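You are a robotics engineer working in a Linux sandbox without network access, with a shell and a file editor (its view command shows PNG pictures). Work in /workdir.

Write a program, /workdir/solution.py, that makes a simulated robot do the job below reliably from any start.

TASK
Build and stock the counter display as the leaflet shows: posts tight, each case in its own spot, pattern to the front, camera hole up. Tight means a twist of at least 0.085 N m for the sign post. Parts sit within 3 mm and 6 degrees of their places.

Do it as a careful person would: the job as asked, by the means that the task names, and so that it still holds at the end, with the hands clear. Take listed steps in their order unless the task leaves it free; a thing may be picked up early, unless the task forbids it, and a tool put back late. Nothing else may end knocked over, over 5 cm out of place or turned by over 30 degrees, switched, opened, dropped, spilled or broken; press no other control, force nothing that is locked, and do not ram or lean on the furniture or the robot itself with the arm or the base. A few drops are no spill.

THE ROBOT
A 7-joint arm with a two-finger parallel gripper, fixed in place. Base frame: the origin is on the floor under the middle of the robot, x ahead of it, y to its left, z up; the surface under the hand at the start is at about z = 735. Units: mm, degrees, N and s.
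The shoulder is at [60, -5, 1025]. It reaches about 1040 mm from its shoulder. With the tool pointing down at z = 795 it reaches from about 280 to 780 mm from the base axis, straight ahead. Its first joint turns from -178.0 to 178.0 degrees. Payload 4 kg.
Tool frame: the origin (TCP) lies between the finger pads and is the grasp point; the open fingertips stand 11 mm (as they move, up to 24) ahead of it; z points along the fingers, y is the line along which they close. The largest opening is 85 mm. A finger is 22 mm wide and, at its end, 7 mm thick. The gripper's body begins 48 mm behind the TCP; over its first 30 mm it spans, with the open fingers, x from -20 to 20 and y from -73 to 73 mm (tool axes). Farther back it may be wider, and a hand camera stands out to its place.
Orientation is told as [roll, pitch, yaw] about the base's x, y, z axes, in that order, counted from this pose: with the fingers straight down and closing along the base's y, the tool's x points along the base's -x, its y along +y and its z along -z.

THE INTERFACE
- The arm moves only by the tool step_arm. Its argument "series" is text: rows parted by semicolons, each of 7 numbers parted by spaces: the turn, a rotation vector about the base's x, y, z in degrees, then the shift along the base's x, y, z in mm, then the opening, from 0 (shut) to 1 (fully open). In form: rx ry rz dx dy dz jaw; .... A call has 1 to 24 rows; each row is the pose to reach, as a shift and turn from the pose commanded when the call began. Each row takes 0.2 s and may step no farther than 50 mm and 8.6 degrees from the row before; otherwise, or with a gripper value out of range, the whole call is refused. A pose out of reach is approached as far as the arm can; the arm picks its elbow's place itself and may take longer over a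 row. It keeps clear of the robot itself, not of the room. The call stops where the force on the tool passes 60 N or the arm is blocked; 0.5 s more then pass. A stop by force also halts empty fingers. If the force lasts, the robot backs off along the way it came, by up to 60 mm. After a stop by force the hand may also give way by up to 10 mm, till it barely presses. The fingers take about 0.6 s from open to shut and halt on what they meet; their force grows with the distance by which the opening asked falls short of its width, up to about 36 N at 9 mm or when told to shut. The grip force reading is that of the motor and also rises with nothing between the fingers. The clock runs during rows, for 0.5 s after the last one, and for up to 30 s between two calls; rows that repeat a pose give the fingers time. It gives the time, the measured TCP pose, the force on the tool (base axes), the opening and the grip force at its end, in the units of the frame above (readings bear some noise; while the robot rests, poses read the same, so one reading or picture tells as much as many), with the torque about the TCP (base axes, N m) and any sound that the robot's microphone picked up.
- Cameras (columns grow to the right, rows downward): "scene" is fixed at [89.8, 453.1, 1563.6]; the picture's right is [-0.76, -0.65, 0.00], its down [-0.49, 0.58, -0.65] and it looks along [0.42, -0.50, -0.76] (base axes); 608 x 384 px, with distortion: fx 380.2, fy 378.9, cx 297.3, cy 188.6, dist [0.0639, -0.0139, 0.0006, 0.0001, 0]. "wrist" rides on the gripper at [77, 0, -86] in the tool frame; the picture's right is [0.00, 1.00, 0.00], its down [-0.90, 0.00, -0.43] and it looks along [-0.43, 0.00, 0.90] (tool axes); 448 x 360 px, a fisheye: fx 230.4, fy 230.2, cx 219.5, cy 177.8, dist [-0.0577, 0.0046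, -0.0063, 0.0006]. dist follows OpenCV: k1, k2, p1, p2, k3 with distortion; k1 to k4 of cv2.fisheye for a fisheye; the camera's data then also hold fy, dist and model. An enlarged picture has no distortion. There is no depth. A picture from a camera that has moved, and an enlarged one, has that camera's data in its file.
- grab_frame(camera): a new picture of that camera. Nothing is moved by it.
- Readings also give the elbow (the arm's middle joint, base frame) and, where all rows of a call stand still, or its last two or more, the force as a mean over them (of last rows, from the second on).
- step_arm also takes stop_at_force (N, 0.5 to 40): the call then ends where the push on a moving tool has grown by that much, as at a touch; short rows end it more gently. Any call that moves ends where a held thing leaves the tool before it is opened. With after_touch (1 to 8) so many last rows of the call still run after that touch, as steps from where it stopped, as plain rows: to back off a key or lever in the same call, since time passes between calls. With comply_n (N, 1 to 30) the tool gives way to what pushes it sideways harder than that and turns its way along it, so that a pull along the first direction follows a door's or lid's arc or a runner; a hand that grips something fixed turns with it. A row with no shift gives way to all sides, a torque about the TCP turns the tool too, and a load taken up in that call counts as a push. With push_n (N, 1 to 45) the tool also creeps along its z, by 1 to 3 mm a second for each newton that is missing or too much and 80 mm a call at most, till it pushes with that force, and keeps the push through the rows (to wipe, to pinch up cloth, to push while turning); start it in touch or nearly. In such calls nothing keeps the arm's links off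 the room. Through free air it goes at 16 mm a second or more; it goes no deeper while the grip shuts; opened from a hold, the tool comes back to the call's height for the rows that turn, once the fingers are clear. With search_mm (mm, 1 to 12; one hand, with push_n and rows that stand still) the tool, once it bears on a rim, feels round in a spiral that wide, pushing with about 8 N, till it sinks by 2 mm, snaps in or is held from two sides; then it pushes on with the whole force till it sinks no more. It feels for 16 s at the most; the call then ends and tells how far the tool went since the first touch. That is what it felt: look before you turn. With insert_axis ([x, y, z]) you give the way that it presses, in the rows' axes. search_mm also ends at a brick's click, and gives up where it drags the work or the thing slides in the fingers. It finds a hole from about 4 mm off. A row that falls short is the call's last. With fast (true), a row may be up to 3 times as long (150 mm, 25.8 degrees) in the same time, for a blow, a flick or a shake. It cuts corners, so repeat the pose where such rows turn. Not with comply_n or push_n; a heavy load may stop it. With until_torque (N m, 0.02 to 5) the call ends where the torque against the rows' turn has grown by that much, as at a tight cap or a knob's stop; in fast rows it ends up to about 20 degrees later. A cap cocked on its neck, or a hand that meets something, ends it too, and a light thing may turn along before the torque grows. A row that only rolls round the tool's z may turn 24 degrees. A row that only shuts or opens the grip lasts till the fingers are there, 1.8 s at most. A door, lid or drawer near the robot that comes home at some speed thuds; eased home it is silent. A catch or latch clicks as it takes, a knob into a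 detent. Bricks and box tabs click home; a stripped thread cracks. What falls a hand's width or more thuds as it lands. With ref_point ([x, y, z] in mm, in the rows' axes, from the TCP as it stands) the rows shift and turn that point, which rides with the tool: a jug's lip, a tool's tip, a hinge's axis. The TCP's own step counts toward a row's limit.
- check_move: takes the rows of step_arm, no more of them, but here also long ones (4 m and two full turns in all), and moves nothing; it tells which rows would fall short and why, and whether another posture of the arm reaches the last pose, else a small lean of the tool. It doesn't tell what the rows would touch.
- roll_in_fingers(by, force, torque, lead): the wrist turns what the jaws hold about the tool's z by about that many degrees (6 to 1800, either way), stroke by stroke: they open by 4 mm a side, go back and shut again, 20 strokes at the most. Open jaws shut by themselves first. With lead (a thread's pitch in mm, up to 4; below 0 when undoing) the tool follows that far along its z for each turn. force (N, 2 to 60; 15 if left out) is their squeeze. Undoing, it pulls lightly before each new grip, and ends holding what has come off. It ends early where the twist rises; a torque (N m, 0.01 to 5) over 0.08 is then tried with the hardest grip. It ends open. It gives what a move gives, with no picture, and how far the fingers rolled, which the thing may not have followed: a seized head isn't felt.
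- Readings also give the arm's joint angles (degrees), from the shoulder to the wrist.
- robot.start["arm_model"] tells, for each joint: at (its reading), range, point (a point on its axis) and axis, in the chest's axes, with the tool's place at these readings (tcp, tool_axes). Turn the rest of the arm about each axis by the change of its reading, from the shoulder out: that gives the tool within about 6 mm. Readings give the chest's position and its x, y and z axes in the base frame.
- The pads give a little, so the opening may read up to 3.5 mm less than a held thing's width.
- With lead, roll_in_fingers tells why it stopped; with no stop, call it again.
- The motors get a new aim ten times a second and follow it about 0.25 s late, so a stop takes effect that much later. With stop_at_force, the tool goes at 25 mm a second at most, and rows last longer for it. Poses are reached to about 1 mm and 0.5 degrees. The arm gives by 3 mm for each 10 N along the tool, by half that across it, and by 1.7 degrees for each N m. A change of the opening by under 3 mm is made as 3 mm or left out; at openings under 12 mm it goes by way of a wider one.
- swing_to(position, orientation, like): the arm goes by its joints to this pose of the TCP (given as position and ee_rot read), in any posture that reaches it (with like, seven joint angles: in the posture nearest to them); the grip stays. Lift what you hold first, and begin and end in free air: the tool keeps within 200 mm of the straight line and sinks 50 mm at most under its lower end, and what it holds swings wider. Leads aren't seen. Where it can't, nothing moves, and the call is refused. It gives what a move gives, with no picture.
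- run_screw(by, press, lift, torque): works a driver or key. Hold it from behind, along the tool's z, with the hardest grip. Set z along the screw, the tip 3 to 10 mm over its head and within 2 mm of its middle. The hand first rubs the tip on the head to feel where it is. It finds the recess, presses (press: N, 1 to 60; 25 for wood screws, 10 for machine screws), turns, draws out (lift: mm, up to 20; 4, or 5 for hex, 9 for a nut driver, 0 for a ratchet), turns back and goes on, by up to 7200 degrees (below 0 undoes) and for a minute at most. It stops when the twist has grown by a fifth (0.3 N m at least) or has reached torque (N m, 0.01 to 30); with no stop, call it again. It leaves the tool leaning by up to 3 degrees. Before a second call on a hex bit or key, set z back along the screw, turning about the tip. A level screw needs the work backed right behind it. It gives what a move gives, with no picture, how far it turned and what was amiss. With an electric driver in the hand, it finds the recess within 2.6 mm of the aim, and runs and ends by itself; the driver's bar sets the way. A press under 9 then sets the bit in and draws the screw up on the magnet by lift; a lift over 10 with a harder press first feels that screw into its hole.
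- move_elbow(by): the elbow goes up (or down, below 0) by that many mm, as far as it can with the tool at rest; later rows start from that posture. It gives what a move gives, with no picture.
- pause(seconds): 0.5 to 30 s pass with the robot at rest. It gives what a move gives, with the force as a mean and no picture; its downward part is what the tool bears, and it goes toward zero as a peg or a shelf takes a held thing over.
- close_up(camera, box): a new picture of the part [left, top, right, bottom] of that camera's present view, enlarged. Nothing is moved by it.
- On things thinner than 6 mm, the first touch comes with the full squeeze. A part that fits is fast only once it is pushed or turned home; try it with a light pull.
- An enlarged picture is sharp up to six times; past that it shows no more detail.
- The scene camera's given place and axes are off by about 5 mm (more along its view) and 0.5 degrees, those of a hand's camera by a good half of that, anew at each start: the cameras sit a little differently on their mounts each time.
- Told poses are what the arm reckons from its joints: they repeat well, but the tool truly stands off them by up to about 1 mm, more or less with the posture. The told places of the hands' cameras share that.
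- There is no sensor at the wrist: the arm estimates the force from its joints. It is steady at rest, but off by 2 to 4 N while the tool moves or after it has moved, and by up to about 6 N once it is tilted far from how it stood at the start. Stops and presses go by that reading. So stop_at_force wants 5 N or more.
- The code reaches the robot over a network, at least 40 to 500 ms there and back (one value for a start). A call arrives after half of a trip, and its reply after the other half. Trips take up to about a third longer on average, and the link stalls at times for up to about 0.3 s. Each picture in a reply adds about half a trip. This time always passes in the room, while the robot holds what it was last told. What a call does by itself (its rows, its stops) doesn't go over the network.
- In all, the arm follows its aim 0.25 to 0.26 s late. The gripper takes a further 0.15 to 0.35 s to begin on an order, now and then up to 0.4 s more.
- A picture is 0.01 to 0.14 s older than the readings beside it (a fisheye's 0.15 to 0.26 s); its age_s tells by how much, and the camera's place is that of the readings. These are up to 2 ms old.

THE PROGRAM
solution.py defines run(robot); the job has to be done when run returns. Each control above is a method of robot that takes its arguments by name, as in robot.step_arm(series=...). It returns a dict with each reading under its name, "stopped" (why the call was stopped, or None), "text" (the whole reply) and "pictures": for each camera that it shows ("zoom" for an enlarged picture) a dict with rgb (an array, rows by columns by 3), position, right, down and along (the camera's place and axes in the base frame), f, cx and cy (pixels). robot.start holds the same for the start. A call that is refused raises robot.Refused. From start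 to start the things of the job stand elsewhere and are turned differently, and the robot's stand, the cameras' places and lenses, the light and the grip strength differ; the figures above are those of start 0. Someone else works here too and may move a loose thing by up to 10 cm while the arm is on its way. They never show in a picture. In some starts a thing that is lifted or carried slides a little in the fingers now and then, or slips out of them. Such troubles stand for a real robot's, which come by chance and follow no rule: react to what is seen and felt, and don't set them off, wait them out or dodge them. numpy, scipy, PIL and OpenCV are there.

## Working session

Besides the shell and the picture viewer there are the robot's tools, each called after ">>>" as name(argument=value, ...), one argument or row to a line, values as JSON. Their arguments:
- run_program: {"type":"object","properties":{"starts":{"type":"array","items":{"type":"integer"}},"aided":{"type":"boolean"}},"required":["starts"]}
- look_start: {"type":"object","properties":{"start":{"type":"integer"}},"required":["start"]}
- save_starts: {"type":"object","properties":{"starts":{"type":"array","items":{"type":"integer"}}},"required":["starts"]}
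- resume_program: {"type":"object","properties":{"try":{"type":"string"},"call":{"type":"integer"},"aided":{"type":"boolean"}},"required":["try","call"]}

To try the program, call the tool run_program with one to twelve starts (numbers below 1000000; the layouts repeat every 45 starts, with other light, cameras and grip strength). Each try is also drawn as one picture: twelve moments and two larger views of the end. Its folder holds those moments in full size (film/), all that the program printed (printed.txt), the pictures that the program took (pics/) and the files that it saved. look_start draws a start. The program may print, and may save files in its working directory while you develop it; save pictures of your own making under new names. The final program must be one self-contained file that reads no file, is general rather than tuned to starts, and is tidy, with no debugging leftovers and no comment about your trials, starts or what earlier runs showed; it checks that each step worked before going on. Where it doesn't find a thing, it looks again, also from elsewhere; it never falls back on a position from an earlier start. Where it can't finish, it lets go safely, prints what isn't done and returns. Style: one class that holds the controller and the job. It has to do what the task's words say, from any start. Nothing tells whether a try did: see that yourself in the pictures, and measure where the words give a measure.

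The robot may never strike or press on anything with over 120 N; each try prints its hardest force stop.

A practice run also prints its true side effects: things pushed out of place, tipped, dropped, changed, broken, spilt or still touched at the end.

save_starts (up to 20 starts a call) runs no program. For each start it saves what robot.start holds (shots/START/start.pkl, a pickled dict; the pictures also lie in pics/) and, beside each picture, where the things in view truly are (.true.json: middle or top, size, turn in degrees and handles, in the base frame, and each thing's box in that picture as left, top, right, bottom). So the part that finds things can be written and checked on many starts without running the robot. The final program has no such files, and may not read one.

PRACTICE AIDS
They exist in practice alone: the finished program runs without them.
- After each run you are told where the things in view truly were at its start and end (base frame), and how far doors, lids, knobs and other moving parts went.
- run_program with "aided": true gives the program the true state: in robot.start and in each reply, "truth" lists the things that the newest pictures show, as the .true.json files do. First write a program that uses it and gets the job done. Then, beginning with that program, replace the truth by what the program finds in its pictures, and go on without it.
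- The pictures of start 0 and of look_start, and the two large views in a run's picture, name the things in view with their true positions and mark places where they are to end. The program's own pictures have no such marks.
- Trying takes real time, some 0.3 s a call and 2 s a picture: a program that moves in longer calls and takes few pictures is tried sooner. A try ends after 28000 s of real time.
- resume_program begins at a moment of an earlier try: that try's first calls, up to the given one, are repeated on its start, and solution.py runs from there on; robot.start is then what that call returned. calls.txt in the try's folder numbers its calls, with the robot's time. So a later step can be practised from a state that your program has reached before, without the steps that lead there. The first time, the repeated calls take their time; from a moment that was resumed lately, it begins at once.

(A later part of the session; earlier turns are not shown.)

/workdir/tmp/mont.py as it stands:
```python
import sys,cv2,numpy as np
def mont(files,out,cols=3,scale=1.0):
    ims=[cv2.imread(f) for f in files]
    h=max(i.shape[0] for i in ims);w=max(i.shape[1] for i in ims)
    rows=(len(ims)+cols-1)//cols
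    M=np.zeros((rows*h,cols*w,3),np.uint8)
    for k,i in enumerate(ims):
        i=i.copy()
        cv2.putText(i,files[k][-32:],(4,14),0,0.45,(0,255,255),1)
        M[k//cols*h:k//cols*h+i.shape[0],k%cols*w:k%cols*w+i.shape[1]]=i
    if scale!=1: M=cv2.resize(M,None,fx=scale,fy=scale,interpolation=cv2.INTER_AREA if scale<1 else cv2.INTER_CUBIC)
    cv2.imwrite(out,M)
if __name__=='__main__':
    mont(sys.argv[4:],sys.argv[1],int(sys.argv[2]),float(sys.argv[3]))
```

```bash
cd /workdir/dev/src; cat f_1find.py
```

```text
    # ------------------------------------------------------------ finding things

    @staticmethod
    def new_part(kind, colour, place, carrier=None):
        return SimpleNamespace(kind=kind, colour=colour, shape=SHAPES[kind], pose=place, carrier=carrier,
                               share=0.0, lost=False, parked=0)

    def new_stand(self, kind, place, contents):
        """The tray or the rack, and after it the parts that stand in it."""
        stand = self.new_part(kind, 'wood', place)
        return [stand] + [self.new_part(name, colour, place @ spot_, stand) for name, colour, spot_ in contents]

    def lay_level(self, stand):
        """Lays the tray, the rack or the plinth flat on the mat."""
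        height = self.deck + (self.plinth.shape.corners - stand.shape.corners)[0, 2]
        self.shift(stand, levelled(stand.pose, height) @ inv(stand.pose))

    def forget(self, part):
        self.parts = [other for other in self.parts if other is not part]

    def loose(self, kind):
        """The parts of a kind that stand upright by themselves."""
        return [part for part in self.parts if part.kind == kind and part.carrier is None and part.pose[2, 2] > 0.995
                and part is not self.held and not part.lost]

    def surest(self, view, options, spread=(3, 3, 3, 0.7, 0.7, 2.5)):
        """Of several guesses, each a list of parts, the one that fits the view best, moved to fit."""
        for members in options:
            change, share = self.fit([view], members, spread)
            for part in members:
                part.pose, part.share = change @ part.pose, share
        best = max(options, key=lambda members: members[0].share, default=None)
        return best if best and best[0].share >= SURE_FIT else None

    def find_plinth(self, view, middle, reach):
        guesses = spot(view, SHAPES['plinth'].face, 'wood', self.deck, middle, reach, 3)
        best = self.surest(view, [[self.new_part('plinth', 'wood', guess @ pose(turn=turn * UP))]
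                                  for guess in guesses for turn in (0, 180)])
        return best and best[0]

    def find_tray(self, view, middle, reach):
        guesses = spot(view, SHAPES['tray'].face, 'wood', self.deck - 2, middle, reach, 2)
        best = self.surest(view, [self.new_stand('tray', guess @ pose(turn=turn * UP), TRAY)
                                  for guess in guesses if norm((guess - self.plinth.pose)[:2, 3]) > 170
                                  for turn in (0, 90, 180, 270)])
        if best:
            self.tray = best[0]
            self.parts += best
            self.lay_level(self.tray)
            leaflet_stand = box((-170, 0, 0), (230, 40, 305))[None]
            self.keep_out += list(moved(self.tray.pose @ pose((0, 150, -22), (-25, 0, 0)), leaflet_stand))

    def find_rack(self, view, middle, reach):
        """Finds the rack by one of its cases, trying that case in each slot."""
        for colour in ('teal', 'green', 'blue', 'yellow', 'orange'):
            for guess in spot(view, SHAPES['case'].face, colour, MAT + 6, middle, reach, 1):
                if guess[:3, 1] @ self.plinth.pose[:3, 1] < 0:
                    guess = guess @ pose(turn=180 * UP)
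                options = [self.new_stand('rack', guess @ pose((0, 5 - y, RACK_DEPTH)), RACK) for y in RACK_ROWS]
                self.surest(view, options, (5, 5, 3, 0.4, 0.4, 2.5))
                for members in sorted(options, key=lambda members: -members[0].share):
                    if members[0].share >= SURE_FIT and self.name_cases(view, members[1:]):
                        self.rack = members[0]
                        self.parts += members
                        return self.lay_level(self.rack)

    @staticmethod
    def name_cases(view, cases):
        """Names the cases by the colours of their tops. Tells whether each colour was there."""
        top = np.array(list(product(np.linspace(-30, 30, 13), (-3, 0, 3), [148])))
        colours = sample(view.image, np.array([project(view, apply(case.pose, top)) for case in cases]))
        votes = np.array([tinted(colours, name).mean(1) for name in CASE_COLOURS])
        names, columns = linear_sum_assignment(-votes)
        for name, column in zip(CASE_COLOURS, columns):
            cases[column].colour = name
        return votes[names, columns].min() > 0.3

    @staticmethod
    def settle(part):
        """Stands a loose part level on the mat or the bench, if it is nearly so. A lying post gets its x up."""
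        if part.kind == 'post' and abs(part.pose[2, 2]) < 0.9:
            part.pose = part.pose @ pose(turn=np.degrees(np.arctan2(part.pose[2, 1], part.pose[2, 0])) * UP)
        height = part.pose[2, 3]
        level = MAT if height > (MAT + BENCH) / 2 else BENCH
        if part.kind in LOOSE and angle(part.pose[:3, 2], UP) < 1.5 and abs(height - level) < 3:
            part.pose = levelled(part.pose, np.clip(height, level - 1.8, level + 1.2), part.shape.face[2])

    def find_loose(self, view, middle, reach, kinds=LOOSE):
        """Follows the loose parts round a place, forgets those that are gone and takes note of new ones."""
        for kind in kinds:
            for part in self.loose(kind):
                if norm(part.pose[:2, 3] - middle[:2]) < reach:
                    shown = len(self.outline(view, [part], np.eye(4))[0])
                    if shown > 60 and not self.measure(part, [view], SPREADS[kind], least=SURE_FIT):
                        self.forget(part)
                    self.settle(part)
        for kind in kinds:
            colour, count = LOOSE[kind]
            missing = count - sum(part.kind == kind for part in self.parts)
            guesses = spot(view, SHAPES[kind].face, colour, MAT, middle, reach, count + 3) if missing > 0 else []
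            fresh = [[self.new_part(kind, colour, guess)] for guess in guesses]
            self.surest(view, fresh, SPREADS[kind] + np.array((1, 1, 0, 0, 0, 1)))
            for part, in sorted(fresh, key=lambda members: -members[0].share):
                free = clearance(part.pose[None], part.shape.boxes, self.obstacles(self.held)[1:])[0] > -4
                if part.share >= SURE_FIT and free and missing > 0:
                    self.settle(part)
                    self.parts.append(part)
                    missing -= 1

    def calibrate(self):
        """Finds how the camera truly sits on the hand, from views of the plinth all round."""
        self.parts, sights = [self.plinth], []
        self.travel(pose((self.plinth.pose - self.tool)[:3, 3] * (1, 1, 0)) @ self.tool)
        for height, roll, lean in ((270, 0, 0), (180, -95, 0), (180, 95, 0), (230, 0, 24), (230, 0, -20)):
            bearing = self.bearing(self.plinth.pose[:3, 3])
            tool = tool_pose((*(self.plinth.pose[:3, 3] + height * UP), *pose(turn=bearing * UP)[:2, 0] * lean,
                              bearing + 180 + roll))
            self.travel(tool)
            view = self.close_view(apply(self.plinth.pose, self.plinth.shape.corners))
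            change, share = self.fit([view], [self.plinth], (5, 5, 5, 1.5, 1.5, 1.5))
            if share < SURE_FIT:
                return False
            points = self.outline(view, [self.plinth], change)[0][::6]
            sights.append((view, apply(inv(change @ self.plinth.pose), points), project(view, points)))

        def misses(x):
            for view, _, _ in sights:
                view.camera = view.told @ pose(x[:3], x[3:6])
            place = self.plinth.pose @ pose(x[6:9], x[9:])
            return np.concatenate([(project(view, apply(place, points)) - pixels).ravel()
                                   for view, points, pixels in sights] + [x / (5, 5, 5, .5, .5, .5, 9, 9, 9, 2, 2, 2)])

        best = least_squares(misses, np.zeros(12))
        self.mount_error = pose(best.x[:3], best.x[3:6])
        place = self.plinth.pose @ pose(best.x[6:9], best.x[9:])
        self.deck = place[2, 3]
        self.plinth.pose = levelled(place, self.deck)
        return np.sqrt(np.mean(best.fun ** 2)) < 1.0

    def start_up(self):
        """Finds the plinth, looking round the bench if need be, and calibrates the camera on it."""
        self.raise_elbow(anyway=True)
        for bearing in (15, 50, -20, 85, -55, 15):
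            place = apply(pose(self.shoulder, bearing * UP), (420, 0, SURVEY_LEVEL + 20 - self.shoulder[2]))
            with suppress(RuntimeError):
                self.rise_to(SURVEY_LEVEL)
                self.travel(tool_pose((*place, 0, 0, bearing + 180)))
                self.cast *= colour_cast(self.wide_view().image)
                self.plinth = self.find_plinth(self.wide_view(), place, 450)
                if self.plinth and self.calibrate():
                    for slot in (step.on[0] for step in self.steps if step.kind == 'card'):
                        slot.part = self.new_part('slot', None, self.plinth.pose @ slot.seat, self.plinth)
                        self.parts.append(slot.part)
                    return
        raise RuntimeError('the plinth was not found')

    def find_again(self, stand):
        """Looks from well above for the plinth, the tray or the rack, which someone may have moved."""
        used = []
        for _ in range(3):
            used.append(self.vantage(stand.pose[:3, 3], 420, used, SURVEY_LEVEL - 30, stand))
            self.travel(used[-1])
            view, known = self.wide_view(), stand.pose
            for reaches in ([3], [20, 6, 3], [60, 20, 6, 3]):
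                for reach in reaches:
                    change, share = self.fit([view], self.family(stand), (reach, reach, 0.1, 0.01, 0.01, reach / 5))
                    self.shift(stand, change)
                if share >= GOOD_FIT and self.measure(stand, [view], STAND_SPREAD, least=FAIR_FIT):
                    return
                self.shift(stand, known @ inv(stand.pose))
        raise RuntimeError(f'the {stand.kind} was not found')

    def homes(self, part):
        """The places for a kind of part in the tray or the rack, each with its stand."""
        return [(stand.pose @ place, stand) for stand, contents in ((self.tray, TRAY), (self.rack, RACK))
                for kind, _, place in contents if kind == part.kind and stand is not None]

    def fallen_poses(self, part, views, middle, reach):
        """Guesses at a lost part: where it was, in a seat or a slot, or lying any way up on the mat or a stand."""
        guesses = [part.pose] + [self.plinth.pose @ step.seat for step in self.steps if step.kind == part.kind]
        guesses += [place for place, _ in self.homes(part)]
        for top, view, (level, tilt) in product(AXES, views, ((MAT, 0), (self.deck, 0), (self.deck + 18, 11))):
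            rest = resting(part.shape, top)
            face = apply(rest, part.shape.corners).max(0)
            if part.kind == 'post':
                face, rest = (SHOULDER / 2, 7, 6 if top[0] == 1 else STEADY), pose((SHOULDER / 2, 0, 6), (0, -90, 0))
            for guess in spot(view, face, part.colour, level, middle, reach, 4) if face[2] < STEADY else ():
                guesses += [guess @ pose(turn=turn * UP) @ pose(turn=(0, tilt, 0)) @ rest for turn in (0, 180)]
        centre = part.shape.corners.mean(0)
        known = [apply(other.pose, centre) for other in self.parts if other.kind == part.kind and other is not part]
        return [guess for guess in guesses if norm((apply(guess, centre) - middle)[:2]) < reach + 60
                and all(norm((apply(guess, centre) - place)[:2]) > 12 for place in known)]

    def find_lost(self, part):
        """Looks for a lost part from two sides, first round where it was and then patch by patch."""
        last = np.r_[apply(part.pose, part.shape.corners.mean(0))[:2], self.deck]
        size = norm(np.ptp(part.shape.corners, axis=0))
        level, used = self.deck + 40 + min(size, 260), []
        looks = [(last, 240 + size / 2), (last, 440)] + [(patch, 420) for patch in apply(self.plinth.pose, PATCHES)]
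        for middle, distance in looks:
            views = []
            for _ in range(2):
                with suppress(RuntimeError):
                    used.append(self.vantage(middle, distance, used[-3:], level, part))
                    self.travel(used[-1])
                    views.append(self.close_view(middle + ring(0.55 * distance, 0), 0))
            found = self.refit(part, views, self.fallen_poses(part, views, middle, distance / 2), FALLEN_ROUNDS)
            if found and (part.kind != 'post' or part.pose[2, 2] > 0.9 or self.find_ends(part)):
                part.carrier, part.lost, part.parked = None, False, 0
                for place, stand in self.homes(part):
                    if norm(apply(part.pose - place, part.shape.corners), axis=1).max() < 9:
                        part.pose, part.carrier = place, stand
                return self.settle(part)
        raise RuntimeError('the part was not found')

    def find_ends(self, post):
        """Measures a lying post by close-ups of its ends, as its bright sides tell little. Tells if it is there."""
        used, views = [], []
        for _ in range(2):
            used.append(self.vantage(apply(post.pose, SHOULDER / 2 * UP), 240, used, subject=post))
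            self.travel(used[-1])
            views += [self.close_view(apply(post.pose, ring(35, end))) for end in (10, SHOULDER + 10)]
        guesses = end_for_end(post.shape, [post.pose @ pose(along * UP) for along in both_ways(14, 28)])
        return self.refit(post, views, guesses, FALLEN_ROUNDS[1:])

    def refit(self, part, views, guesses, rounds):
        """Gives a part the pose that explains the most edges, if that fits well. Long parts seldom turn over."""
        size, middle = np.ptp(part.shape.corners, axis=0), pose(part.shape.corners.mean(0))
        spread = np.r_[np.maximum((size + size.max()) / 45, 4),
                       np.minimum(900 / np.hypot(np.roll(size, 1), np.roll(size, 2)), 12)]
        obstacles, known, results = self.obstacles(part, self.held)[1:], part.pose, []
        has_front = len(HANDLING[part.kind].turns) == 1
        deepest = 4 if part.kind in (*LOOSE, 'post') else 19
        for scale, by_chance, kept in rounds:
            results = []
            for part.pose in guesses:
                change, share = self.fit(views, [part], scale * spread, about=part.pose @ middle)
                place = change @ part.pose
                sunk = clearance(place[None], part.shape.boxes, obstacles)[0] < -deepest
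                share -= 0.5 * (sunk or apply(place, part.shape.edges[:, 0])[:, 2].min() < BENCH - 4)
                length = sum(self.outline(view, [part], change)[2].sum() for view in views)
                likely = 1 + size.max() / 3000 * place[2, 2] + 0.1 * place[:3, 0] @ known[:3, 0] * has_front
                results.append(((share - by_chance) * length * likely, share, place))
            results = sorted(results, key=lambda result: -result[0])[:kept]
            guesses = end_for_end(part.shape, [place for _, _, place in results])
        found = bool(results) and results[0][1] >= FAIR_FIT
        part.pose = results[0][2] if found else known
        return found

    def complete(self):
        counts = [sum(part.kind == kind for part in self.parts) >= count for kind, (_, count) in LOOSE.items()]
        return all(counts) and self.tray is not None and self.rack is not None

    def survey(self, enough):
        """Looks over the bench, patch by patch and then from other sides, until enough is known."""
        used = {}
        for patch in PATCHES * 3:
            if enough():
                return True
            middle = apply(self.plinth.pose, patch)
            with suppress(RuntimeError):
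                tool = self.vantage(middle, 400, used.setdefault(patch, []), SURVEY_LEVEL - 30)
                used[patch].append(tool)
                if self.tray is None:
                    self.rise_to(SURVEY_LEVEL - 10)
                self.travel(tool)
                if self.tray is None or self.rack is None:
                    view = self.wide_view()
                    if self.tray is None:
                        self.find_tray(view, middle, 260)
                    if self.rack is None:
                        self.find_rack(view, middle, 260)
                self.find_loose(self.close_view(middle + ring(200, 0), 0), middle, 220)
        return enough()
```

```bash
cd /workdir/dev/src; cat e_class.py
```

```text
class DisplayBuilder:
    """The controller and the job. A step that goes wrong raises RuntimeError and is tried again."""

    def __init__(self, robot):
        self.robot = robot
        self.reading = robot.start
        self.opening = FULL_OPENING
        self.steps = leaflet()
        self.parts = []
        self.plinth = self.tray = self.rack = self.held = None
        self.deck = MAT + 18
        self.grip = self.spare_place = np.eye(4)
        self.width = 0.0
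        self.misses = []
        self.upset = self.reviewed = self.parking = False
        self.keep_out = [box((-1500, -1500, 0), (1500, 1500, MAT))]
        points = np.array(robot.start['arm_model']['point'])
        self.shoulder = robot.start['chest position'] + np.r_[points[0, :2], points[1, 2]] @ robot.start['chest axes']
        self.keep_out.append(box(self.shoulder - (50, 50, 400), self.shoulder + 50))
        self.mount_error, self.cast = np.eye(4), np.ones(3, np.float32)
        self.lens = self.as_view(robot.start['pictures']['wrist'])
        self.mount = inv(self.tool) @ self.lens.camera

    # ------------------------------------------------------------ the arm

    @property
    def tool(self):
        turn = Rotation.from_euler('xyz', self.reading['ee_rot'], degrees=True).as_rotvec(degrees=True)
        return pose(self.reading['position'], turn) @ DOWN

    def bearing(self, points):
        offset = points - self.shoulder
        return np.degrees(np.arctan2(offset[..., 1], offset[..., 0]))

    def outward(self, tool, distances):
        return pose(np.outer(distances, unit((tool[:3, 3] - self.shoulder) * (1, 1, 0)))) @ tool

    def posture(self, tools):
        """Joint angles with the elbow up, and the strain: 0 for an easy pose, over 1 for one out of reach."""
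        pointing = tools[..., :3, 2]
        wrist = tools[..., :3, 3] - WRIST * pointing
        line, reach = unit(wrist - self.shoulder), norm(wrist - self.shoulder, axis=-1, keepdims=True)
        out = np.clip((UPPER_ARM ** 2 - FOREARM ** 2 + reach ** 2) / (2 * reach), -UPPER_ARM, UPPER_ARM)
        upper = out * line + np.sqrt(UPPER_ARM ** 2 - out ** 2) * unit(UP - line * line[..., 2:])
        fore = wrist - self.shoulder - upper
        bend = angle(fore, pointing)
        roll = np.degrees(np.arctan2(dot(fore, tools[..., :3, 1]), dot(fore, tools[..., :3, 0])))
        pitch = angle(upper, UP) * np.sign(dot(upper[..., :2], line[..., :2]))
        joints = np.stack([self.bearing(wrist), pitch, 0 * bend, angle(upper, fore), 0 * bend, bend, roll], -1)
        reach = reach[..., 0]
        twist = angle(np.cross(fore, pointing), np.cross(upper, fore)) * (bend > 12)
        strain = np.max([(262 - reach) / 17, (reach - 700) / 28, (bend - 104) / 10, (np.abs(roll) - 155) / 18,
                         (twist - 70) / 115, (20 - bend) / 26], 0)
        return joints, np.maximum(strain, 0)

    def unwound(self, tool, roll=None):
        """A tool pose's coordinates, with the yaw counted as the last joint has to turn for it."""
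        joints = self.posture(tool)[0]
        return coordinates(tool, joints[0] + 180 + (joints[6] if roll is None else roll))

    def here(self):
        return self.unwound(self.tool, self.reading['joint angles'][6])

    def command(self, name, **arguments):
        try:
            self.reading = getattr(self.robot, name)(**arguments)
        except self.robot.Refused as refusal:
            raise RuntimeError(f'{name} was refused: {refusal}') from None
        if self.held is not None:
            self.check_grip()
        return self.reading['stopped']

    def check_grip(self):
        """Tells by the opening if the held part has slipped out.

        A post that has slid down to its thin end is to be stood on the plinth and taken anew.
        """
        width = self.reading['grip_width']
        if width < self.opening + 0.8 < self.width - 2 * (self.opening == 0) or 'left the tool' in (self.reading['stopped'] or ''):
            self.held.pose, self.held.lost = self.tool @ self.grip, True
            self.held = None
            raise RuntimeError('the part slipped out')
        if self.held.kind == 'post' and width < self.width - 5:
            tip = apply(inv(self.grip), fingertip(width) * UP)
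            self.grip, self.width = self.grip @ pose((tip[2] - SHOULDER - 10) * UP), width
            self.spare_place, self.parking = levelled(self.tool @ self.grip, self.deck), True
            self.spare_place[:2, 3] = self.plinth.pose[:2, 3]
            raise RuntimeError('the part slid down')

    def send(self, shifts, turns, **options):
        rows = [(*turn, *shift, self.opening / FULL_OPENING) for shift, turn in zip(shifts, turns)]
        return self.command('step_arm', series=';'.join(' '.join(f'{v:.3f}' for v in row) for row in rows), **options)

    def falls_short(self, coords):
        return norm(coordinates(self.tool, coords[5]) - coords) > 10

    def follow(self, start, goal, pace, **options):
        """Goes straight from one set of coordinates to another, at about pace mm a row. Tells what stopped it."""
        rows = max(norm((goal - start)[:3]) / pace, norm((goal - start)[3:]) / min(5.0, 0.4 * pace))
        legs = int(rows / 21) + 1
        share = np.linspace(0, 1, int(rows / legs) + 2)
        if not options:
            share = share ** 2 * (3 - 2 * share)
        for leg in range(legs):
            coords = start + np.outer((leg + np.r_[share, 1, 1]) / legs, goal - start)
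            tools = tool_pose(coords)
            stop = self.send(tools[1:, :3, 3] - tools[0, :3, 3], turn_of(tools[1:] @ inv(tools[0])), **options)
            if stop or self.falls_short(coords[-1]):
                return stop
        return None

    def slide(self, goal, pace=8.0, **options):
        """A short straight move. Tells what stopped it."""
        start = self.here()
        return self.follow(start, coordinates(goal, start[5]), pace, **options)

    def move(self, goal, pace=8.0):
        """A short straight move that nothing should stop."""
        stop = self.slide(goal, pace)
        if stop:
            raise RuntimeError(f'a move was stopped: {stop}')

    def rise_to(self, level):
        if self.tool[2, 3] < level - 10:
            self.move(raised(self.tool, level - self.tool[2, 3]), 25.0)

    def trim(self, goal):
        """Comes down to a pose, always by the same run-up, until the lag of the joints is allowed for."""
        point = (0, 0, 0) if self.held is None else self.grip[:3, 3]
        aside = unit(np.cross(UP, goal[:3, 3] - self.shoulder))
        run_up = np.outer((1.5, 1.5, 0, 0, 0, 0, 0, 0), aside) + np.outer((8, 8, 7, 5, 3, 1.5, 0, 0), UP)
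        self.move(raised(goal, 8))
        for repeat in range(9):
            yaw = turn_of(goal @ inv(self.tool))[2]
            askew = self.held is not None and abs(yaw) > 0.08 + 0.03 * repeat
            turns = np.outer(yaw + np.array((1, 1, 0.5, 0, 0, 0, 0, 0)), UP) * askew
            miss = apply(goal, point) - self.tool[:3, 3] - (pose(turn=turns[-1]) @ self.tool)[:3, :3] @ point
            if repeat and not askew and norm(miss[:2]) < 0.3 + 0.025 * repeat:
                break
            stop = self.send(miss + run_up, turns, stop_at_force=10)
            if stop or (repeat > 2 and norm(miss) > 6):
                raise RuntimeError(f'a move was stopped: {stop or "the arm falls short"}')

    def sink(self, goal, pace, force):
        """Goes down to a pose, or until a touch, with no turn. Tells how far above it the tool stays."""
        point = (0, 0, 0) if self.held is None else self.grip[:3, 3]
        way = apply(goal, point) - apply(self.tool, point)
        shares = np.r_[np.linspace(0, 1, min(int(norm(way) / pace), 21) + 2)[1:], 1]
        self.send(np.outer(shares, way), np.zeros((len(shares), 3)), stop_at_force=force)
        return (self.tool - goal)[2, 3]

    def set_jaws(self, opening):
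        self.opening = float(np.clip(opening, 0, FULL_OPENING))
        self.send(np.zeros((2, 3)), np.zeros((2, 3)))

    # ------------------------------------------------------------ routes

    def obstacles(self, *but, pins=False):
        """The boxes of the bench and of all that stands on it but some parts. The bench comes first."""
        parts = [part for part in self.parts if not any(part is other for other in but)]
        boxes = [moved(part.pose, part.shape.boxes) for part in parts]
        return np.concatenate([self.keep_out, *boxes, *(moved(part.pose, part.shape.pins) for part in parts if pins)])

    def load(self):
        """The boxes that ride on the tool: the hand, and what it holds, also as that would hang after a slide."""
        hand = hand_boxes(self.reading['grip_width'])
        if self.held is None:
            return hand
        sagged = self.grip @ pose(-HANDLING[self.held.kind].sag * (self.tool @ self.grip)[2, :3])
        return np.concatenate([hand, *moved(np.array([self.grip, sagged]), self.held.shape.boxes)])

    def waypoints(self, start, goal):
        """The two ends, points over them and nearer to the arm, and points before the display."""
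        points = [start, goal]
        places = [] if self.plinth is None else apply(self.plinth.pose, FOREGROUND)
        places = [np.r_[place[:2], max(start[2], goal[2]) + rise] for place in places for rise in (0, 60, 160)]
        for end, rise, pull in product((start, goal), (0, 25, 50, 90, 140, 200, 270, 350), (0, 80)):
            places.append(end[:3] + rise * UP + pull * unit((self.shoulder - end[:3]) * (1, 1, 0)))
        points += [np.r_[place, (start + share * (goal - start))[3:]] for place in places for share in (0, 0.5, 1)]
        points = np.array(points)
        return points[np.sort(np.unique(points.round(1), axis=0, return_index=True)[1])]

    def best_route(self, start, goal):
        """The corners of the cheapest free way, or None. A leg is checked only once a way wants to use it."""
        load, obstacles = self.load(), self.obstacles(self.held)
        ends = tool_pose([start, goal])
        end_gaps = clearance(ends, load, obstacles)
        least_gap = min(4.0, end_gaps.min() - 0.5)
        most_strain = max(1.0, self.posture(ends)[1].max() + 0.05)

        def tolls(coords):
            tools = tool_pose(coords)
            gaps, strain = clearance(tools, load, obstacles), self.posture(tools)[1]
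            allowed = (gaps >= least_gap) & (strain <= most_strain)
            return np.where(allowed, 0.15 * (25 - gaps) ** 2 + 300 * np.maximum(-gaps, 0) + 15 * strain ** 2, np.inf)

        points = self.waypoints(start, goal)
        points = points[np.isfinite(tolls(points))]
        lengths = norm((points[:, None] - points) * (1, 1, 1, 3, 3, 1), axis=2)
        costs = 25 + lengths * (1.1 + np.add.outer(*[tolls(points)] * 2) / 40)
        checked, best, best_cost = set(), None, np.inf
        for turn in range(1500 if end_gaps[1] > -3 else 0):
            totals, before = dijkstra(costs, indices=1, return_predecessors=True)
            if totals[0] >= best_cost or (best is not None and turn > 80):
                break
            way = [0]
            while way[-1] != 1:
                way.append(before[way[-1]])
            for a, b in {tuple(sorted(leg)) for leg in zip(way, way[1:])} - checked:
                toll = tolls(np.linspace(points[a], points[b], int(lengths[a, b] / 10) + 2)).sum()
                costs[a, b] = costs[b, a] = 25 + lengths[a, b] + toll
                checked.add((a, b))
            if costs[way[:-1], way[1:]].sum() < best_cost - 1e-6:
                best, best_cost = points[way], costs[way[:-1], way[1:]].sum() - 1e-6
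        return best

    def drive(self, way):
        """Follows the corners of a route. Tells whether the arm could reach them all."""
        for start, corner in zip(way, way[1:]):
            stop = self.follow(coordinates(self.tool, start[5]), corner, 30.0 if self.held is None else 18.0)
            if stop:
                raise RuntimeError(f'the way was stopped: {stop}')
            if self.falls_short(corner):
                return False
            if abs(self.reading['joint angles'][2]) > 30 and abs(self.reading['joint angles'][6]) < 140:
                self.command('move_elbow', by=150)
        return True

    def travel(self, goal):
        """Goes to a pose by a route that keeps the hand and what it holds clear of the bench.

        Where the elbow comes up against the robot's body, the hand goes outward a little so that it can rise.
        """
        for _ in range(3):
            if self.held is None:
                self.raise_elbow()
            start, end = self.here(), self.unwound(goal)
            way = [] if norm(end - start) < 0.3 else self.best_route(start, end)
            if way is None:
                raise RuntimeError('there is no free route')
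            if self.drive(way):
                return
            away = self.outward(self.tool, [25])
            if clearance(away, self.load(), self.obstacles(self.held))[0] > 4:
                self.move(away[0])
            self.command('move_elbow', by=150)
        raise RuntimeError('the arm falls short')

    def raise_elbow(self, anyway=False):
        """If the arm has strayed from the posture that the planning assumes, takes it up well above the bench."""
        level = SURVEY_LEVEL + self.tool[2, 3] - lowest(self.tool, self.load()[[0, -1]])
        bearing = float(np.clip(self.bearing(self.tool[:3, 3]), -60, 60))
        for aside, reach, roll in product((0, 20, -20), (400, 450), (0, 60, -60, 120, -120)):
            joints = self.reading['joint angles']
            if not anyway and abs(joints[2]) < 75 and abs(joints[4]) < 130:
                return
            self.rise_to(level)
            place = apply(pose(self.shoulder, (bearing + aside) * UP), (reach, 0, level - self.shoulder[2]))
            yaw = (bearing + aside + roll) % 360 - 180
            with suppress(RuntimeError):
                self.command('swing_to', position=place.tolist(), orientation=[0.0, 0.0, yaw],
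                             like=self.posture(tool_pose((*place, 0, 0, yaw)))[0].tolist())
                anyway = False

    # ------------------------------------------------------------ looking

    def as_view(self, picture):
        left, _, right = np.linalg.svd(np.c_[picture['right'], picture['down'], picture['along']])
        told = pose(picture['position'])
        told[:3, :3] = left @ right
        return SimpleNamespace(
            tool=self.tool, told=told, camera=told @ self.mount_error, centre=np.array([picture['cx'], picture['cy']]),
            focal=np.array([picture['f'], picture.get('fy', picture['f'])]),
            dist=np.array(picture['dist']) if picture.get('model') == 'fisheye' else None,
            image=cv2.GaussianBlur(np.asarray(picture['rgb'], np.float32) / self.cast, (0, 0), 0.7), maps={},
            hand=moved(self.tool, hand_boxes(self.reading['grip_width'])))

    def wide_view(self):
        return self.as_view(self.robot.grab_frame(camera='wrist')['pictures']['wrist'])

    def close_view(self, points, margin=10):
        """A close-up that takes in the points."""
        self.lens.camera = self.tool @ self.mount @ self.mount_error
        pixels = project(self.lens, points)
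        size = np.array(self.lens.image.shape[1::-1])
        half = np.clip(np.ptp(np.clip(pixels, 0, size), axis=0).max() / 2 + margin, 38, 125)
        middle = np.clip((pixels.min(0) + pixels.max(0)) / 2, half + 1, size - half - 1)
        frame = np.r_[middle - half, middle + half].astype(int).tolist()
        return self.as_view(self.robot.close_up(camera='wrist', box=frame)['pictures']['zoom'])

    def vantage(self, point, distance, used=(), level=0.0, subject=None):
        """A free pose nearby from which the camera looks down on a point, away from the used poses."""
        eye_in_tool, obstacles = self.mount[:3, 3], self.obstacles(self.held)
        options = []
        for yaw, lean, stretch in product(range(0, 360, 30), LOOK_LEANS, (1, 1.2, 1.5, 1.9)):
            tool = tool_pose((0, 0, 0, *lean, yaw))
            sight = pose(turn=(0, -10, 0))[:3, 2] * distance * stretch
            tool[:3, 3] = point - tool[:3, :3] @ (eye_in_tool + sight)
            options.append((tool, 0.6 * norm(lean) + 40 * (stretch - 1)))
        tools, costs = map(np.array, zip(*options))
        joints, strain = self.posture(tools)
        eyes = (tools @ self.mount)[:, :3, 3]
        costs += 0.08 * np.abs(joints[:, 6] - self.reading['joint angles'][6]) + 0.3 * angle(eyes - point, UP)
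        costs += 30 * strain ** 2 + 1e3 * (strain > 0.8) + 1e3 * (tools[:, 2, 3] < level)
        costs += 1e3 * (clearance(tools, self.load(), obstacles) < 20)
        costs += 60 * hidden(eyes, point + 5 * UP, self.obstacles(self.held, subject), 4.0)
        for other in used:
            costs += np.maximum(30 - angle(eyes - point, (other @ self.mount)[:3, 3] - point), 0) * 3
        if costs.min() >= 1e3:
            raise RuntimeError('there is no place to look from')
        return tools[costs.argmin()]

    def outline(self, view, members, change):
        """Points, tangents, weights and line numbers of the members' edges that the view shows."""
        eye, found, strangers = view.camera[:3, 3], [], self.obstacles(*members)[1:]
        for number, part in enumerate(members):
            frame, edges = change @ part.pose, part.shape.edges
            sight = unit(apply(inv(frame), eye) - edges[:, 0])
            one, other, fold = dot(sight, edges[:, 2]), dot(sight, edges[:, 3]), dot(edges[:, 2], edges[:, 3])
            rim = (one > part.shape.graze) ^ (other > part.shape.graze)
            facing = np.where((fold < 0.8) | (fold > 0.99999), np.maximum(one, other) > GRAZE, rim)
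            edges, lines = edges[facing], part.shape.lines[facing] * len(members) + number
            points = apply(frame, edges[:, 0])
            shown = inside(view, project(view, points), 5) & ~hidden(points, eye, view.hand, 1.0)
            shown &= ~hidden(points, eye, moved(frame, part.shape.boxes), -0.2, True)
            others = [moved(change @ other.pose, other.shape.boxes) for other in members if other is not part]
            shown &= ~hidden(points, eye, np.concatenate([strangers, *others]), -0.7)
            found.append(np.c_[points, edges[:, 1] @ frame[:3, :3].T, 0 * lines + part.shape.step / 15, lines][shown])
        found = np.vstack(found)
        stride = len(found) // 700 + 1
        return found[::stride, :3], found[::stride, 3:6], found[::stride, 6] * stride, found[::stride, 7]

    def fit(self, views, members, spread, about=None, search=True):
        """The move that lays the members' edges on the views, and the share of the edges that it found.

        The edges of a held part count by what they tell of a slide between the pads. Edges that seldom have the
        part's colour beside them are those of something else.
        """
        frame = members[0].pose if about is None else about
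        spread, total = np.array(spread, float), np.zeros(6)
        colour = members[0].colour if len(members) == 1 and members[0].colour != 'wood' else None
        back = inv(frame)
        outlines = [(view, *self.outline(view, members, np.eye(4))[:2]) for view in views if search]
        scores = [edge_score(*outline, frame, spread, colour) for outline in outlines if len(outline[1]) > 12]
        if scores:
            total = wide_step(scores) * spread
        change = frame @ pose(total[:3], total[3:]) @ back
        outlines = [(view, inv(change), *self.outline(view, members, change)) for view in views]
        outlines = [outline for outline in outlines if len(outline[2]) > 12]
        if not outlines:
            return np.eye(4), 0.0
        lines = np.concatenate([outline[5] * len(outlines) + k for k, outline in enumerate(outlines)])
        lines = np.unique(lines, return_inverse=True)[1]
        for gate in (1.6, 1.0, 0.7, 0.5, 0.5):
            matches = []
            for view, undo, points, tangents, weights, _ in outlines:
                points, tangents = apply(change @ undo, points), tangents @ (change @ undo)[:3, :3].T
                offsets, directions, trust, gates = nearest_edges(view, points, tangents, gate, colour)
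                matches.append((leverage(change @ frame, points, directions), offsets, trust * weights, gates))
            rows, offsets, trust, gates = map(np.concatenate, zip(*matches))
            total += robust_step(rows, offsets, trust, gates, lines, total, spread)
            change = frame @ pose(total[:3], total[3:]) @ back
        weights = np.concatenate([outline[4] for outline in outlines])
        counts = rarity(rows[:, ::2], weights) if members[0] is self.held else importance(rows, weights)
        coloured = np.concatenate([sample(favour(view, colour), project(view, apply(change @ undo, points))[None])[0]
                                   for view, undo, points, *_ in outlines]) > 0.6
        found = (trust > 0) & (np.abs(offsets) < 0.8 * gates)
        return change, float(counts @ found * min(1.0, 0.2 + 2 * np.average(coloured, weights=weights)))

    def family(self, part):
        """The part and all that it carries."""
        return [part] + [member for other in self.parts if other.carrier is part for member in self.family(other)]

    def shift(self, part, change):
        for member in self.family(part):
            member.pose = change @ member.pose

    def measure(self, part, views, *spreads, least=GOOD_FIT, search=True):
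        """Brings a part's pose up to date if the views show it, searching ever wider while the fit is poor."""
        change, share = np.eye(4), -1.0
        for spread in spreads:
            if share < CLEAR_FIT:
                wider = self.fit(views, [part], spread, search=search)
                change, share = wider if wider[1] > share + 0.06 else (change, share)
        if share >= least:
            self.shift(part, change)
        return share >= least
```

```bash
cd /workdir/dev/src; cat harness.py main_res.py main_probe.py main_drop.py; cat ../off.py ../t52.py ../sub.py
```

```text
# ================================================================ development harness
import os, pickle, time, json, traceback
np.set_printoptions(precision=2, suppress=True, linewidth=200)


class Counted:
    def __init__(self, robot, n=0):
        self._r, self.n, self.start, self.Refused = robot, n, robot.start, robot.Refused
        self.truth = robot.start.get('truth')

    def __getattr__(self, name):
        def call(**k):
            self.n += 1
            try: r = getattr(self._r, name)(**k)
            except self.Refused as e:
                self.n -= 1; print('   refused', name, e, {a: b for a, b in k.items() if a != 'series'}); raise
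            with open('moves.txt', 'a') as f: say(self.n, name, r.get('clock'), r.get('position'), r.get('ee_rot'), r.get('contact_force'), r.get('grip_width'), r.get('joint angles'), (k.get('series') or '').split(';')[-1], len((k.get('series') or '').split(';')), file=f)
            if name == 'roll_in_fingers': print('   [%d] rolled' % self.n, r.get('fingers rolled'), r.get('grip_force'))
            if r.get('truth'): self.truth = r['truth']
            if r.get('stopped'): print('   [%d] %s stopped: %s' % (self.n, name, r['stopped']), r.get('position'), r.get('contact_force'))
            if 'left the' in (r.get('stopped') or ''): NOTES.append('[%d] LEFT' % self.n)
            if 'sound' in r.get('text', ''): print('   [%d]' % self.n, [l for l in r['text'].split('\n') if 'sound' in l])
            return r
        return call


def six(T):
    return np.r_[T[:3, 3], turn_of(T)]


def overlay(self, view, members, change, name):
    im = cv2.resize(np.clip(view.image, 0, 255).astype(np.uint8)[:, :, ::-1], None, fx=2, fy=2, interpolation=cv2.INTER_CUBIC)
    P, T, _, _ = self.outline(view, members, change)
    if len(P) > 3:
        off, _, trust, gates = nearest_edges(view, P, T, 0.5, None)
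        for u, ok in zip(project(view, P), (trust > 0) & (np.abs(off) < 0.8 * gates)):
            cv2.circle(im, tuple(int(round(((a + .5) * 2 - .5) * 16)) for a in u), 14, (0, 255, 0) if ok else (0, 0, 255), -1, cv2.LINE_AA, 4)
    os.makedirs('ov', exist_ok=True)
    cv2.imwrite('ov/' + name + '.jpg', im)


class Dev(DisplayBuilder):
    draw = True
    nfit = 0

    def fit(self, views, members, spread, about=None, search=True):
        f = members[0].pose if about is None else about
        change, share = super().fit(views, members, spread, about, search)
        if about is not None and spread[0] > 1 and (members[0] is self.held or spread[0] > 1.5): return change, share
        self.nfit += 1
        n = getattr(self.robot, 'n', 0)
        print('   [%d] fit#%d %s%s %.2f d=%s -> %s' % (n, self.nfit, members[0].kind, '+' * (len(members) > 1), share, six(inv(f) @ change @ f), six(change @ members[0].pose)))
        if self.draw:
            os.makedirs('fits', exist_ok=True)
            index = lambda q: next((i for i, p in enumerate(self.parts) if p is q), None)
            strip = lambda p: dict(kind=p.kind, colour=p.colour, pose=p.pose.copy())
            pickle.dump(dict(parts=[strip(p) for p in self.parts if not any(p is m for m in members)], members=[strip(m) for m in members], keep_out=self.keep_out, cast=self.cast, spread=spread, frame=f, search=search, change=change, share=share, held=members[0] is self.held,
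                             views=[{a: b for a, b in v.__dict__.items() if a not in ('image', 'maps')} for v in views]), open('fits/%03d_%d_%s.pkl' % (n, self.nfit, members[0].kind), 'wb'))
            for k, v in enumerate(views): overlay(self, v, members, change, '%03d_%d_%s%d' % (n, self.nfit, members[0].kind, k))
        return change, share

    def as_view(self, picture):
        v = super().as_view(picture); v.call = getattr(self.robot, 'n', 0)
        return v

    def look_at_hand(self, step, earlier=()):
        before = self.grip
        views = super().look_at_hand(step, earlier)
        d = six(self.grip @ inv(before)); d[:3] = (inv(before) @ np.r_[0, 0, 0, 1] - inv(self.grip) @ np.r_[0, 0, 0, 1])[:3]
        if norm(d[:3]) > 3 or norm(d[3:]) > 3: note(self, 'slid %s' % d.round(1))
        return views

    def take(self, part, plan):
        print('  take', part.kind, part.colour, 'hold', coordinates(plan.hold, 0), 'cost %.1f' % plan.cost, 'parks' * plan.parks, 'tool', coordinates(plan.tool, 0), 'j', self.posture(plan.tool))
        if plan.parks or plan.cost > 80: note(self, 'cost %d' % plan.cost + ' parks' * plan.parks)
        super().take(part, plan)
        print('  taken width', self.reading['grip_width'], 'force', self.reading['contact_force'], self.reading['joint angles'])

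    def line_up(self, step):
        p, views = super().line_up(step)
        print('  lined up', step.kind, 'end', six(p.end), 'grip', coordinates(inv(self.grip), 0), self.reading['joint angles'])
        return p, views

    def inspect(self, step):
        try: super().inspect(step)
        finally: print('  inspected', step.kind, six(inv(self.seat(step)) @ step.part.pose), 'on plinth', six(inv(self.plinth.pose) @ step.part.pose))

    def sink(self, goal, pace, force):
        left = super().sink(goal, pace, force)
        if left > 3 + 5.5 * (self.held is not None and self.held.kind == 'post'): note(self, 'caught %.0f' % left)
        print('  sank, left %.1f' % left, 'F', self.reading['contact_force'])
        return left

    def insert(self, goal, depth):
        n = self.robot.n; ok = super().insert(goal, depth)
        if self.robot.n > n + 1: note(self, 'search>%.0f' % (self.tool - goal)[2, 3] + 'ok' * bool(ok))
        return ok

    def let_go(self):
        print('  let go at', six(inv(self.plinth.pose) @ self.tool @ self.grip), 'F', self.reading['contact_force'])
        super().let_go()

    drops = {}
    sends = 0

    def send(self, shifts, turns, **options):
        self.sends = self.sends + 1 if self.held is not None else 0
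        k = next((k for k, s in enumerate(self.steps) if s.part is self.held), None) if self.held is not None else None
        if k in self.drops and self.sends == self.drops[k][0]:
            cut = max(1, int(len(shifts) * self.drops.pop(k)[1]))
            wide = min(85, self.width + 14) / 85
            rows = [(*turn, *shift, self.opening / 85 if i < cut - 2 else wide) for i, (shift, turn) in enumerate(zip(shifts[:cut + 1], turns[:cut + 1]))]
            rows = rows[:16] + [(*rows[:16][-1][:6], wide)] * 7
            self.robot.step_arm(series=';'.join(' '.join(f'{v:.3f}' for v in row) for row in rows[:24]))
            note(self, 'DROP')
            return super().send(np.zeros((4, 3)), np.zeros((4, 3)))
        return super().send(shifts, turns, **options)

    def find_lost(self, part):
        self.save()
        super().find_lost(part)
        note(self, 'found %s up %s' % ((inv(self.plinth.pose) @ part.pose)[:3, 3].round(), part.pose[2, :3].round(2)))

    def command(self, name, **arguments):
        if name == 'swing_to' and self.plinth is not None: note(self, 'swing %s' % self.reading['joint angles'][1:5])
        return super().command(name, **arguments)

    def drive(self, way):
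        ok = super().drive(way)
        if not ok: note(self, 'SHORT %s' % self.reading['joint angles'])
        return ok

    def find_ends(self, post):
        self.save()
        return super().find_ends(post)

    def attempt(self, step, action, stake=1):
        k = next(k for k, s in enumerate(self.steps) if s is step)
        print('=== step', k, step.kind, step.colour, action.__name__)
        super().attempt(step, action, stake)
        if action.__name__ == 'install': self.save()
        if NOTES:
            SAID.append(1)
            if len(SAID) < 14: say(k, step.kind, *NOTES[:7])
            NOTES.clear()

    def work(self):
        self.save(); self.draw = True
        P = inv(self.plinth.pose)
        print('mount', six(self.mount_error), 'plinth', six(self.plinth.pose))
        print(self.complete(), self.robot.n, ' '.join('%s%s(%d,%d,%d|%.2f)' % (p.kind[:3], (p.colour or ' ')[0] * (p.kind == 'case'), *(P @ p.pose)[:3, 3], p.share) for p in self.parts))
        if not self.complete(): say('survey incomplete')
        rng = np.random.default_rng(int(abs(self.plinth.pose[0, 3]) * 1000))
        self.drops = {int(rng.choice(ks)): (int(rng.integers(*SENDS)), rng.uniform(0.3, 0.9)) for ks in GROUPS}
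        super().work()

    def save(self):
        d = {k: v for k, v in self.__dict__.items() if k != 'robot'}
        d['reading'] = {k: v for k, v in d['reading'].items() if k != 'pictures'}
        os.makedirs('st', exist_ok=True)
        pickle.dump(d, open('st/%d.pkl' % self.robot.n, 'wb'))
        print('== saved at call', self.robot.n, 'clock', self.reading['clock'], 'real %.0f' % (time.time() - T0), flush=True)

    @classmethod
    def restore(cls, robot, path):
        self = cls.__new__(cls)
        self.__dict__.update(pickle.load(open(path, 'rb')))
        self.robot = robot
        for p in self.parts: p.shape = SHAPES[p.kind]
        self.cast = getattr(self, 'cast', np.ones(3, np.float32))
        for p in self.parts: p.lost = getattr(p, 'lost', False); p.parked = getattr(p, 'parked', False)
        return self


NOTES, GROUPS, SENDS, LAST, SAID = [], [], (2, 4), 99, []


def note(b, text):
    NOTES.append('[%d] %s' % (b.robot.n, text)); print('  NOTE', text)


T0 = time.time()
import builtins
say = builtins.print


def print(*a, **k):
    with open('log.txt', 'a') as f: say(*a, file=f)
    if len(a) == 1 and isinstance(a[0], str) and a[0].split(':')[0] in HANDLING: NOTES.append(a[0][:70])


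def run(robot):
    b = Dev.restore(Counted(robot, AT), '/workdir/runs/%s/st/%d.pkl' % (RUN, AT))
    b.reading = robot.start
    b.steps = b.steps[:UPTO]
    try: DisplayBuilder.work(b)
    except Exception as e:
        say('crashed at call', b.robot.n, repr(e)); print(traceback.format_exc())
    b.save()
    say('not done:', [k for k, s in enumerate(b.steps) if not s.done or s.part.lost], 'calls', b.robot.n)


RUN, AT, UPTO = '049_start60', 1033, 20


def run(robot):
    b = Dev.restore(Counted(robot, 1117), '/workdir/runs/057_start111/st/901.pkl')
    first = Dev.restore(None, '/workdir/runs/057_start111/st/36.pkl')
    b.reading = robot.start; b.opening = 85.0
    by = lambda bb, c: [p for p in bb.parts if p.kind == 'case' and p.colour == c][0]
    by(b, 'orange').pose, by(b, 'orange').carrier = by(first, 'orange').pose, b.rack
    case = by(b, 'blue'); case.carrier = None
    case.pose = b.rack.pose @ pose((0, 125, 5.7), (90, 0, 0))
    b.move(raised(b.tool, 120), 20)
    b.find_lost(case)
    say('case on rack', six(inv(b.rack.pose) @ case.pose), 'world', six(case.pose))
    used = []
    for k in range(2):
        used.append(b.vantage(apply(case.pose, (0, 0, 110)), 170, used, subject=case)); b.travel(used[-1])
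        v = b.close_up_of(case)
        if k: b.measure(case, [v, v0], (2, 2, 2, 1, 1, 1))
        v0 = v
    say('case on rack', six(inv(b.rack.pose) @ case.pose))
    for name, vv in (('a', v),):
        for y in (-4.5,):
            xs, zs = np.meshgrid(np.arange(-50, 50, 0.2), np.arange(155, -6, -0.2))
            im = sample(vv.image, project(vv, apply(case.pose, np.dstack([xs, 0 * xs + y, zs]))))
            cv2.imwrite('flat.png', np.clip(im, 0, 255).astype(np.uint8)[:, :, ::-1])
    b.save()
    b.set_jaws(0)
    yaw = np.degrees(np.arctan2(case.pose[1, 2], case.pose[0, 2]))
    for x, z, turn in ((0, 70, 0), (30, 70, 0), (41, 70, 0)):
        p = apply(case.pose, (x, 5.7, z))
        tool = tool_pose((*(p + (fingertip(0) + 10) * UP), 0, 0, yaw + turn))
        b.travel(raised(tool, 20)); b.trim(tool)
        b.sink(raised(tool, -26), 1.2, 5)
        say(x, z, 'tip in case frame', apply(inv(case.pose) @ b.tool, fingertip(0) * UP), b.reading['contact_force'])
        b.move(raised(tool, 20))
    b.save()


def run(robot):
    b = Dev(Counted(robot)); b.draw = False
    b.steps = b.steps[:LAST]
    try: b.build()
    except Exception as e:
        say('crashed at call', b.robot.n, repr(e)); print(traceback.format_exc())
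    b.save()
    say('not done:', [k for k, s in enumerate(b.steps) if not s.done or s.part.lost], 'calls', b.robot.n)


LAST = 11
GROUPS = [(2, 3), (5, 6), (7,), (8,), (9,), (10,)]
SENDS = (1, 6)
import sys, json, glob, pickle, os
sys.path.insert(0, '/workdir/dev')
import lib
from lib import *
import builtins
print = builtins.print
lib.print = builtins.print
class NoRobot:
    n = 0
def load(path):
    b = Dev.restore(NoRobot(), path); b.draw = False
    return b
def pic(path):
    d = json.load(open(path.replace('.png', '.json')))
    d['rgb'] = cv2.imread(path)[:, :, ::-1]
    return d
def view_of(b, path, width=85.0, wide=None):
    d = pic(path)
    v = b.as_view(d)
    if wide: tool = b.as_view(pic(wide)).told @ inv(b.mount)
    else: tool = v.told @ inv(b.mount)
    v.tool = tool
    v.hand = moved(tool, hand_boxes(width))
    return v
def draw(b, v, members, change=np.eye(4), scale=2):
    im = cv2.resize(np.clip(v.image, 0, 255).astype(np.uint8)[:, :, ::-1], None, fx=scale, fy=scale, interpolation=cv2.INTER_CUBIC)
    P, T, _, _ = b.outline(v, members, change)
    if len(P) < 3: return im
    off, _, trust, gates = nearest_edges(v, P, T, 0.5, None)
    for u, ok in zip(project(v, P), (trust > 0) & (np.abs(off) < 0.8 * gates)):
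        cv2.circle(im, tuple(int(round(((a + .5) * scale - .5) * 16)) for a in u), 14, (0, 255, 0) if ok else (0, 0, 255), -1, cv2.LINE_AA, 4)
    return im
def pic_of(run, call):
    d = '/workdir/runs/' + run
    looks = [int(l.split()[0]) for l in open(d + '/calls.txt') if 'close_up' in l or 'grab_frame' in l]
    files = sorted((f for f in glob.glob(d + '/pics/*.png') if not os.path.basename(f).startswith('000')), key=lambda f: int(os.path.basename(f).split('_')[0]))
    return files[looks.index(call)]
def quiet():
    lib.print = lambda *a, **k: None
def load_fit(path):
    """-> builder, views, members, record"""
    d = pickle.load(open(path, 'rb')); run = path.split('/')[-3]
    b = DisplayBuilder.__new__(DisplayBuilder); b.keep_out = d['keep_out']
    members = [b.new_part(p['kind'], p['colour'], p['pose']) for p in d['members']]
    b.parts = [b.new_part(p['kind'], p['colour'], p['pose']) for p in d['parts']] + members
    views = []
    for v in d['views']:
        v = SimpleNamespace(**v, maps={})
        v.image = cv2.GaussianBlur(np.asarray(cv2.imread(pic_of(run, v.call))[:, :, ::-1], np.float32) / d.get('cast', np.float32(1)), (0, 0), 0.7); views.append(v)
    return b, views, members, d
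def last_state(run, upto=1e9):
    fs = [f for f in glob.glob(f'/workdir/runs/{run}/st/*.pkl') if int(os.path.basename(f)[:-4]) <= upto]
    return load(max(fs, key=lambda f: int(os.path.basename(f)[:-4])))
from off import *
quiet()
def sweep(yaw, u, v):
    b = last_state('052_start25', 45)
    new = pose(turn=(yaw + 90) * UP) @ pose((u, v, b.deck), -90 * UP)
    change = new @ inv(b.plinth.pose)
    for p in b.parts: p.pose = change @ p.pose
    b.keep_out[2:] = list(moved(change, np.array(b.keep_out[2:])))
    out = []
    for k, step in enumerate(b.steps):
        plans = [(b.best_grip(step, p), p) for p in b.candidates(step)[:3]]
        plan, part = min(plans, key=lambda q: q[0].cost)
        if plan.cost > 150: out.append('%d:%s %.0f%s' % (k, step.kind, plan.cost, 'P' * plan.parks))
        if step.kind == 'post':
            t = tool_pose((*apply(b.seat(step), (SHOULDER - 32 + fingertip(14)) * UP), 0, 0, 180))
            r = norm(t[:3, 3] + WRIST * UP - b.shoulder)
            if r > 720: out.append('%d:screw reach %.0f' % (k, r))
        step.part = part; part.pose = b.seat(step); part.carrier = b.plinth; step.done = True
    print(yaw, u, v, out, flush=True)
for a in sys.argv[1:]: sweep(*map(float, a.split(',')))
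def sub(p, *pairs):
    p = '/workdir/dev/src/' + p
    s=open(p).read()
    for a,b in zip(pairs[::2],pairs[1::2]):
        assert s.count(a)==1,(p,a,s.count(a))
        s=s.replace(a,b)
    open(p,'w').write(s)

def cut(p, start, end, new):
    p='/workdir/dev/src/'+p; s=open(p).read(); i=s.index(start); j=s.index(end,i) if end else len(s)
    open(p,'w').write(s[:i]+new+s[j:])
```

```bash
cd /workdir/runs; ls 057_start113/st 057_start111/st; cat 056_start113/printed.txt; sed -n '985,1002p' 056_start113/calls.txt | cut -c1-200; ls 056_start113/pics | tail -30; cat ../dev/mont.py; grep -n "=== step\|saved at" 057_start113/log.txt | tail -12
```

```text
057_start111/st:
140.pkl
173.pkl
203.pkl
242.pkl
283.pkl
317.pkl
348.pkl
36.pkl
368.pkl
425.pkl
460.pkl
497.pkl
530.pkl
563.pkl
617.pkl
652.pkl
686.pkl
73.pkl
730.pkl
763.pkl
799.pkl
846.pkl
86.pkl
901.pkl

057_start113/st:
1016.pkl
106.pkl
1064.pkl
1100.pkl
1134.pkl
1174.pkl
138.pkl
174.pkl
205.pkl
240.pkl
274.pkl
29.pkl
309.pkl
329.pkl
404.pkl
516.pkl
531.pkl
574.pkl
593.pkl
68.pkl
683.pkl
721.pkl
751.pkl
814.pkl
892.pkl
926.pkl
960.pkl
holder: the fingers met something
case: the rack was not seen
card: the part slipped out
card: the part cannot be gripped where it lies
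card: the part cannot be gripped where it lies
card: the part cannot be gripped where it lies
card: the part cannot be gripped where it lies
card: the part cannot be gripped where it lies
card: the part cannot be gripped where it lies
Not done: step 19 (card)
985 2335.9 s step_arm
986 2336.2 s grab_frame
987 2336.7 s close_up
988 2339.2 s step_arm
989 2339.5 s grab_frame
990 2340.0 s close_up
991 2343.0 s step_arm
992 2343.3 s grab_frame
993 2343.9 s close_up
994 2347.0 s step_arm
995 2349.0 s step_arm
996 2350.2 s step_arm
962_zoom.json
962_zoom.png
964_wrist.json
964_wrist.png
965_zoom.json
965_zoom.png
967_wrist.json
967_wrist.png
968_zoom.json
968_zoom.png
970_wrist.json
970_wrist.png
971_zoom.json
971_zoom.png
973_wrist.json
973_wrist.png
974_zoom.json
974_zoom.png
976_wrist.json
976_wrist.png
977_zoom.json
977_zoom.png
985_wrist.json
985_wrist.png
986_zoom.json
986_zoom.png
998_zoom.json
998_zoom.png
999_wrist.json
999_wrist.png
import sys, glob
from PIL import Image, ImageDraw
def mont(run, calls, out, cols=5, size=320):
    ims=[]
    for c in calls:
        fs=glob.glob(f'/workdir/runs/{run}/pics/{c:03d}_*.png') or glob.glob(f'/workdir/runs/{run}/pics/{c}_*.png')
        if fs: ims.append((c,Image.open(sorted(fs)[-1]).convert('RGB')))
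    rows=(len(ims)+cols-1)//cols
    o=Image.new('RGB',(cols*size,rows*size))
    for i,(c,im) in enumerate(ims):
        im.thumbnail((size,size)); ImageDraw.Draw(im).text((3,3),str(c),fill=(255,0,0)); o.paste(im,((i%cols)*size,(i//cols)*size))
    o.save(out)
if __name__=='__main__':
    mont(sys.argv[1],[int(a) for a in sys.argv[2].split(',')],'/workdir/tmp/m.png',int(sys.argv[3]) if len(sys.argv)>3 else 5,int(sys.argv[4]) if len(sys.argv)>4 else 300)
861:=== step 19 card red install
881:== saved at call 1134 clock 2865.8 real 1746
882:=== step 19 card red check
886:=== step 18 card yellow check
890:=== step 17 case green check
897:=== step 16 case blue check
901:=== step 15 case white check
906:=== step 14 case yellow check
913:=== step 13 case orange check
919:=== step 12 case teal check
924:=== step 11 sign purple check
930:== saved at call 1174 clock 2937.8 real 1779
```

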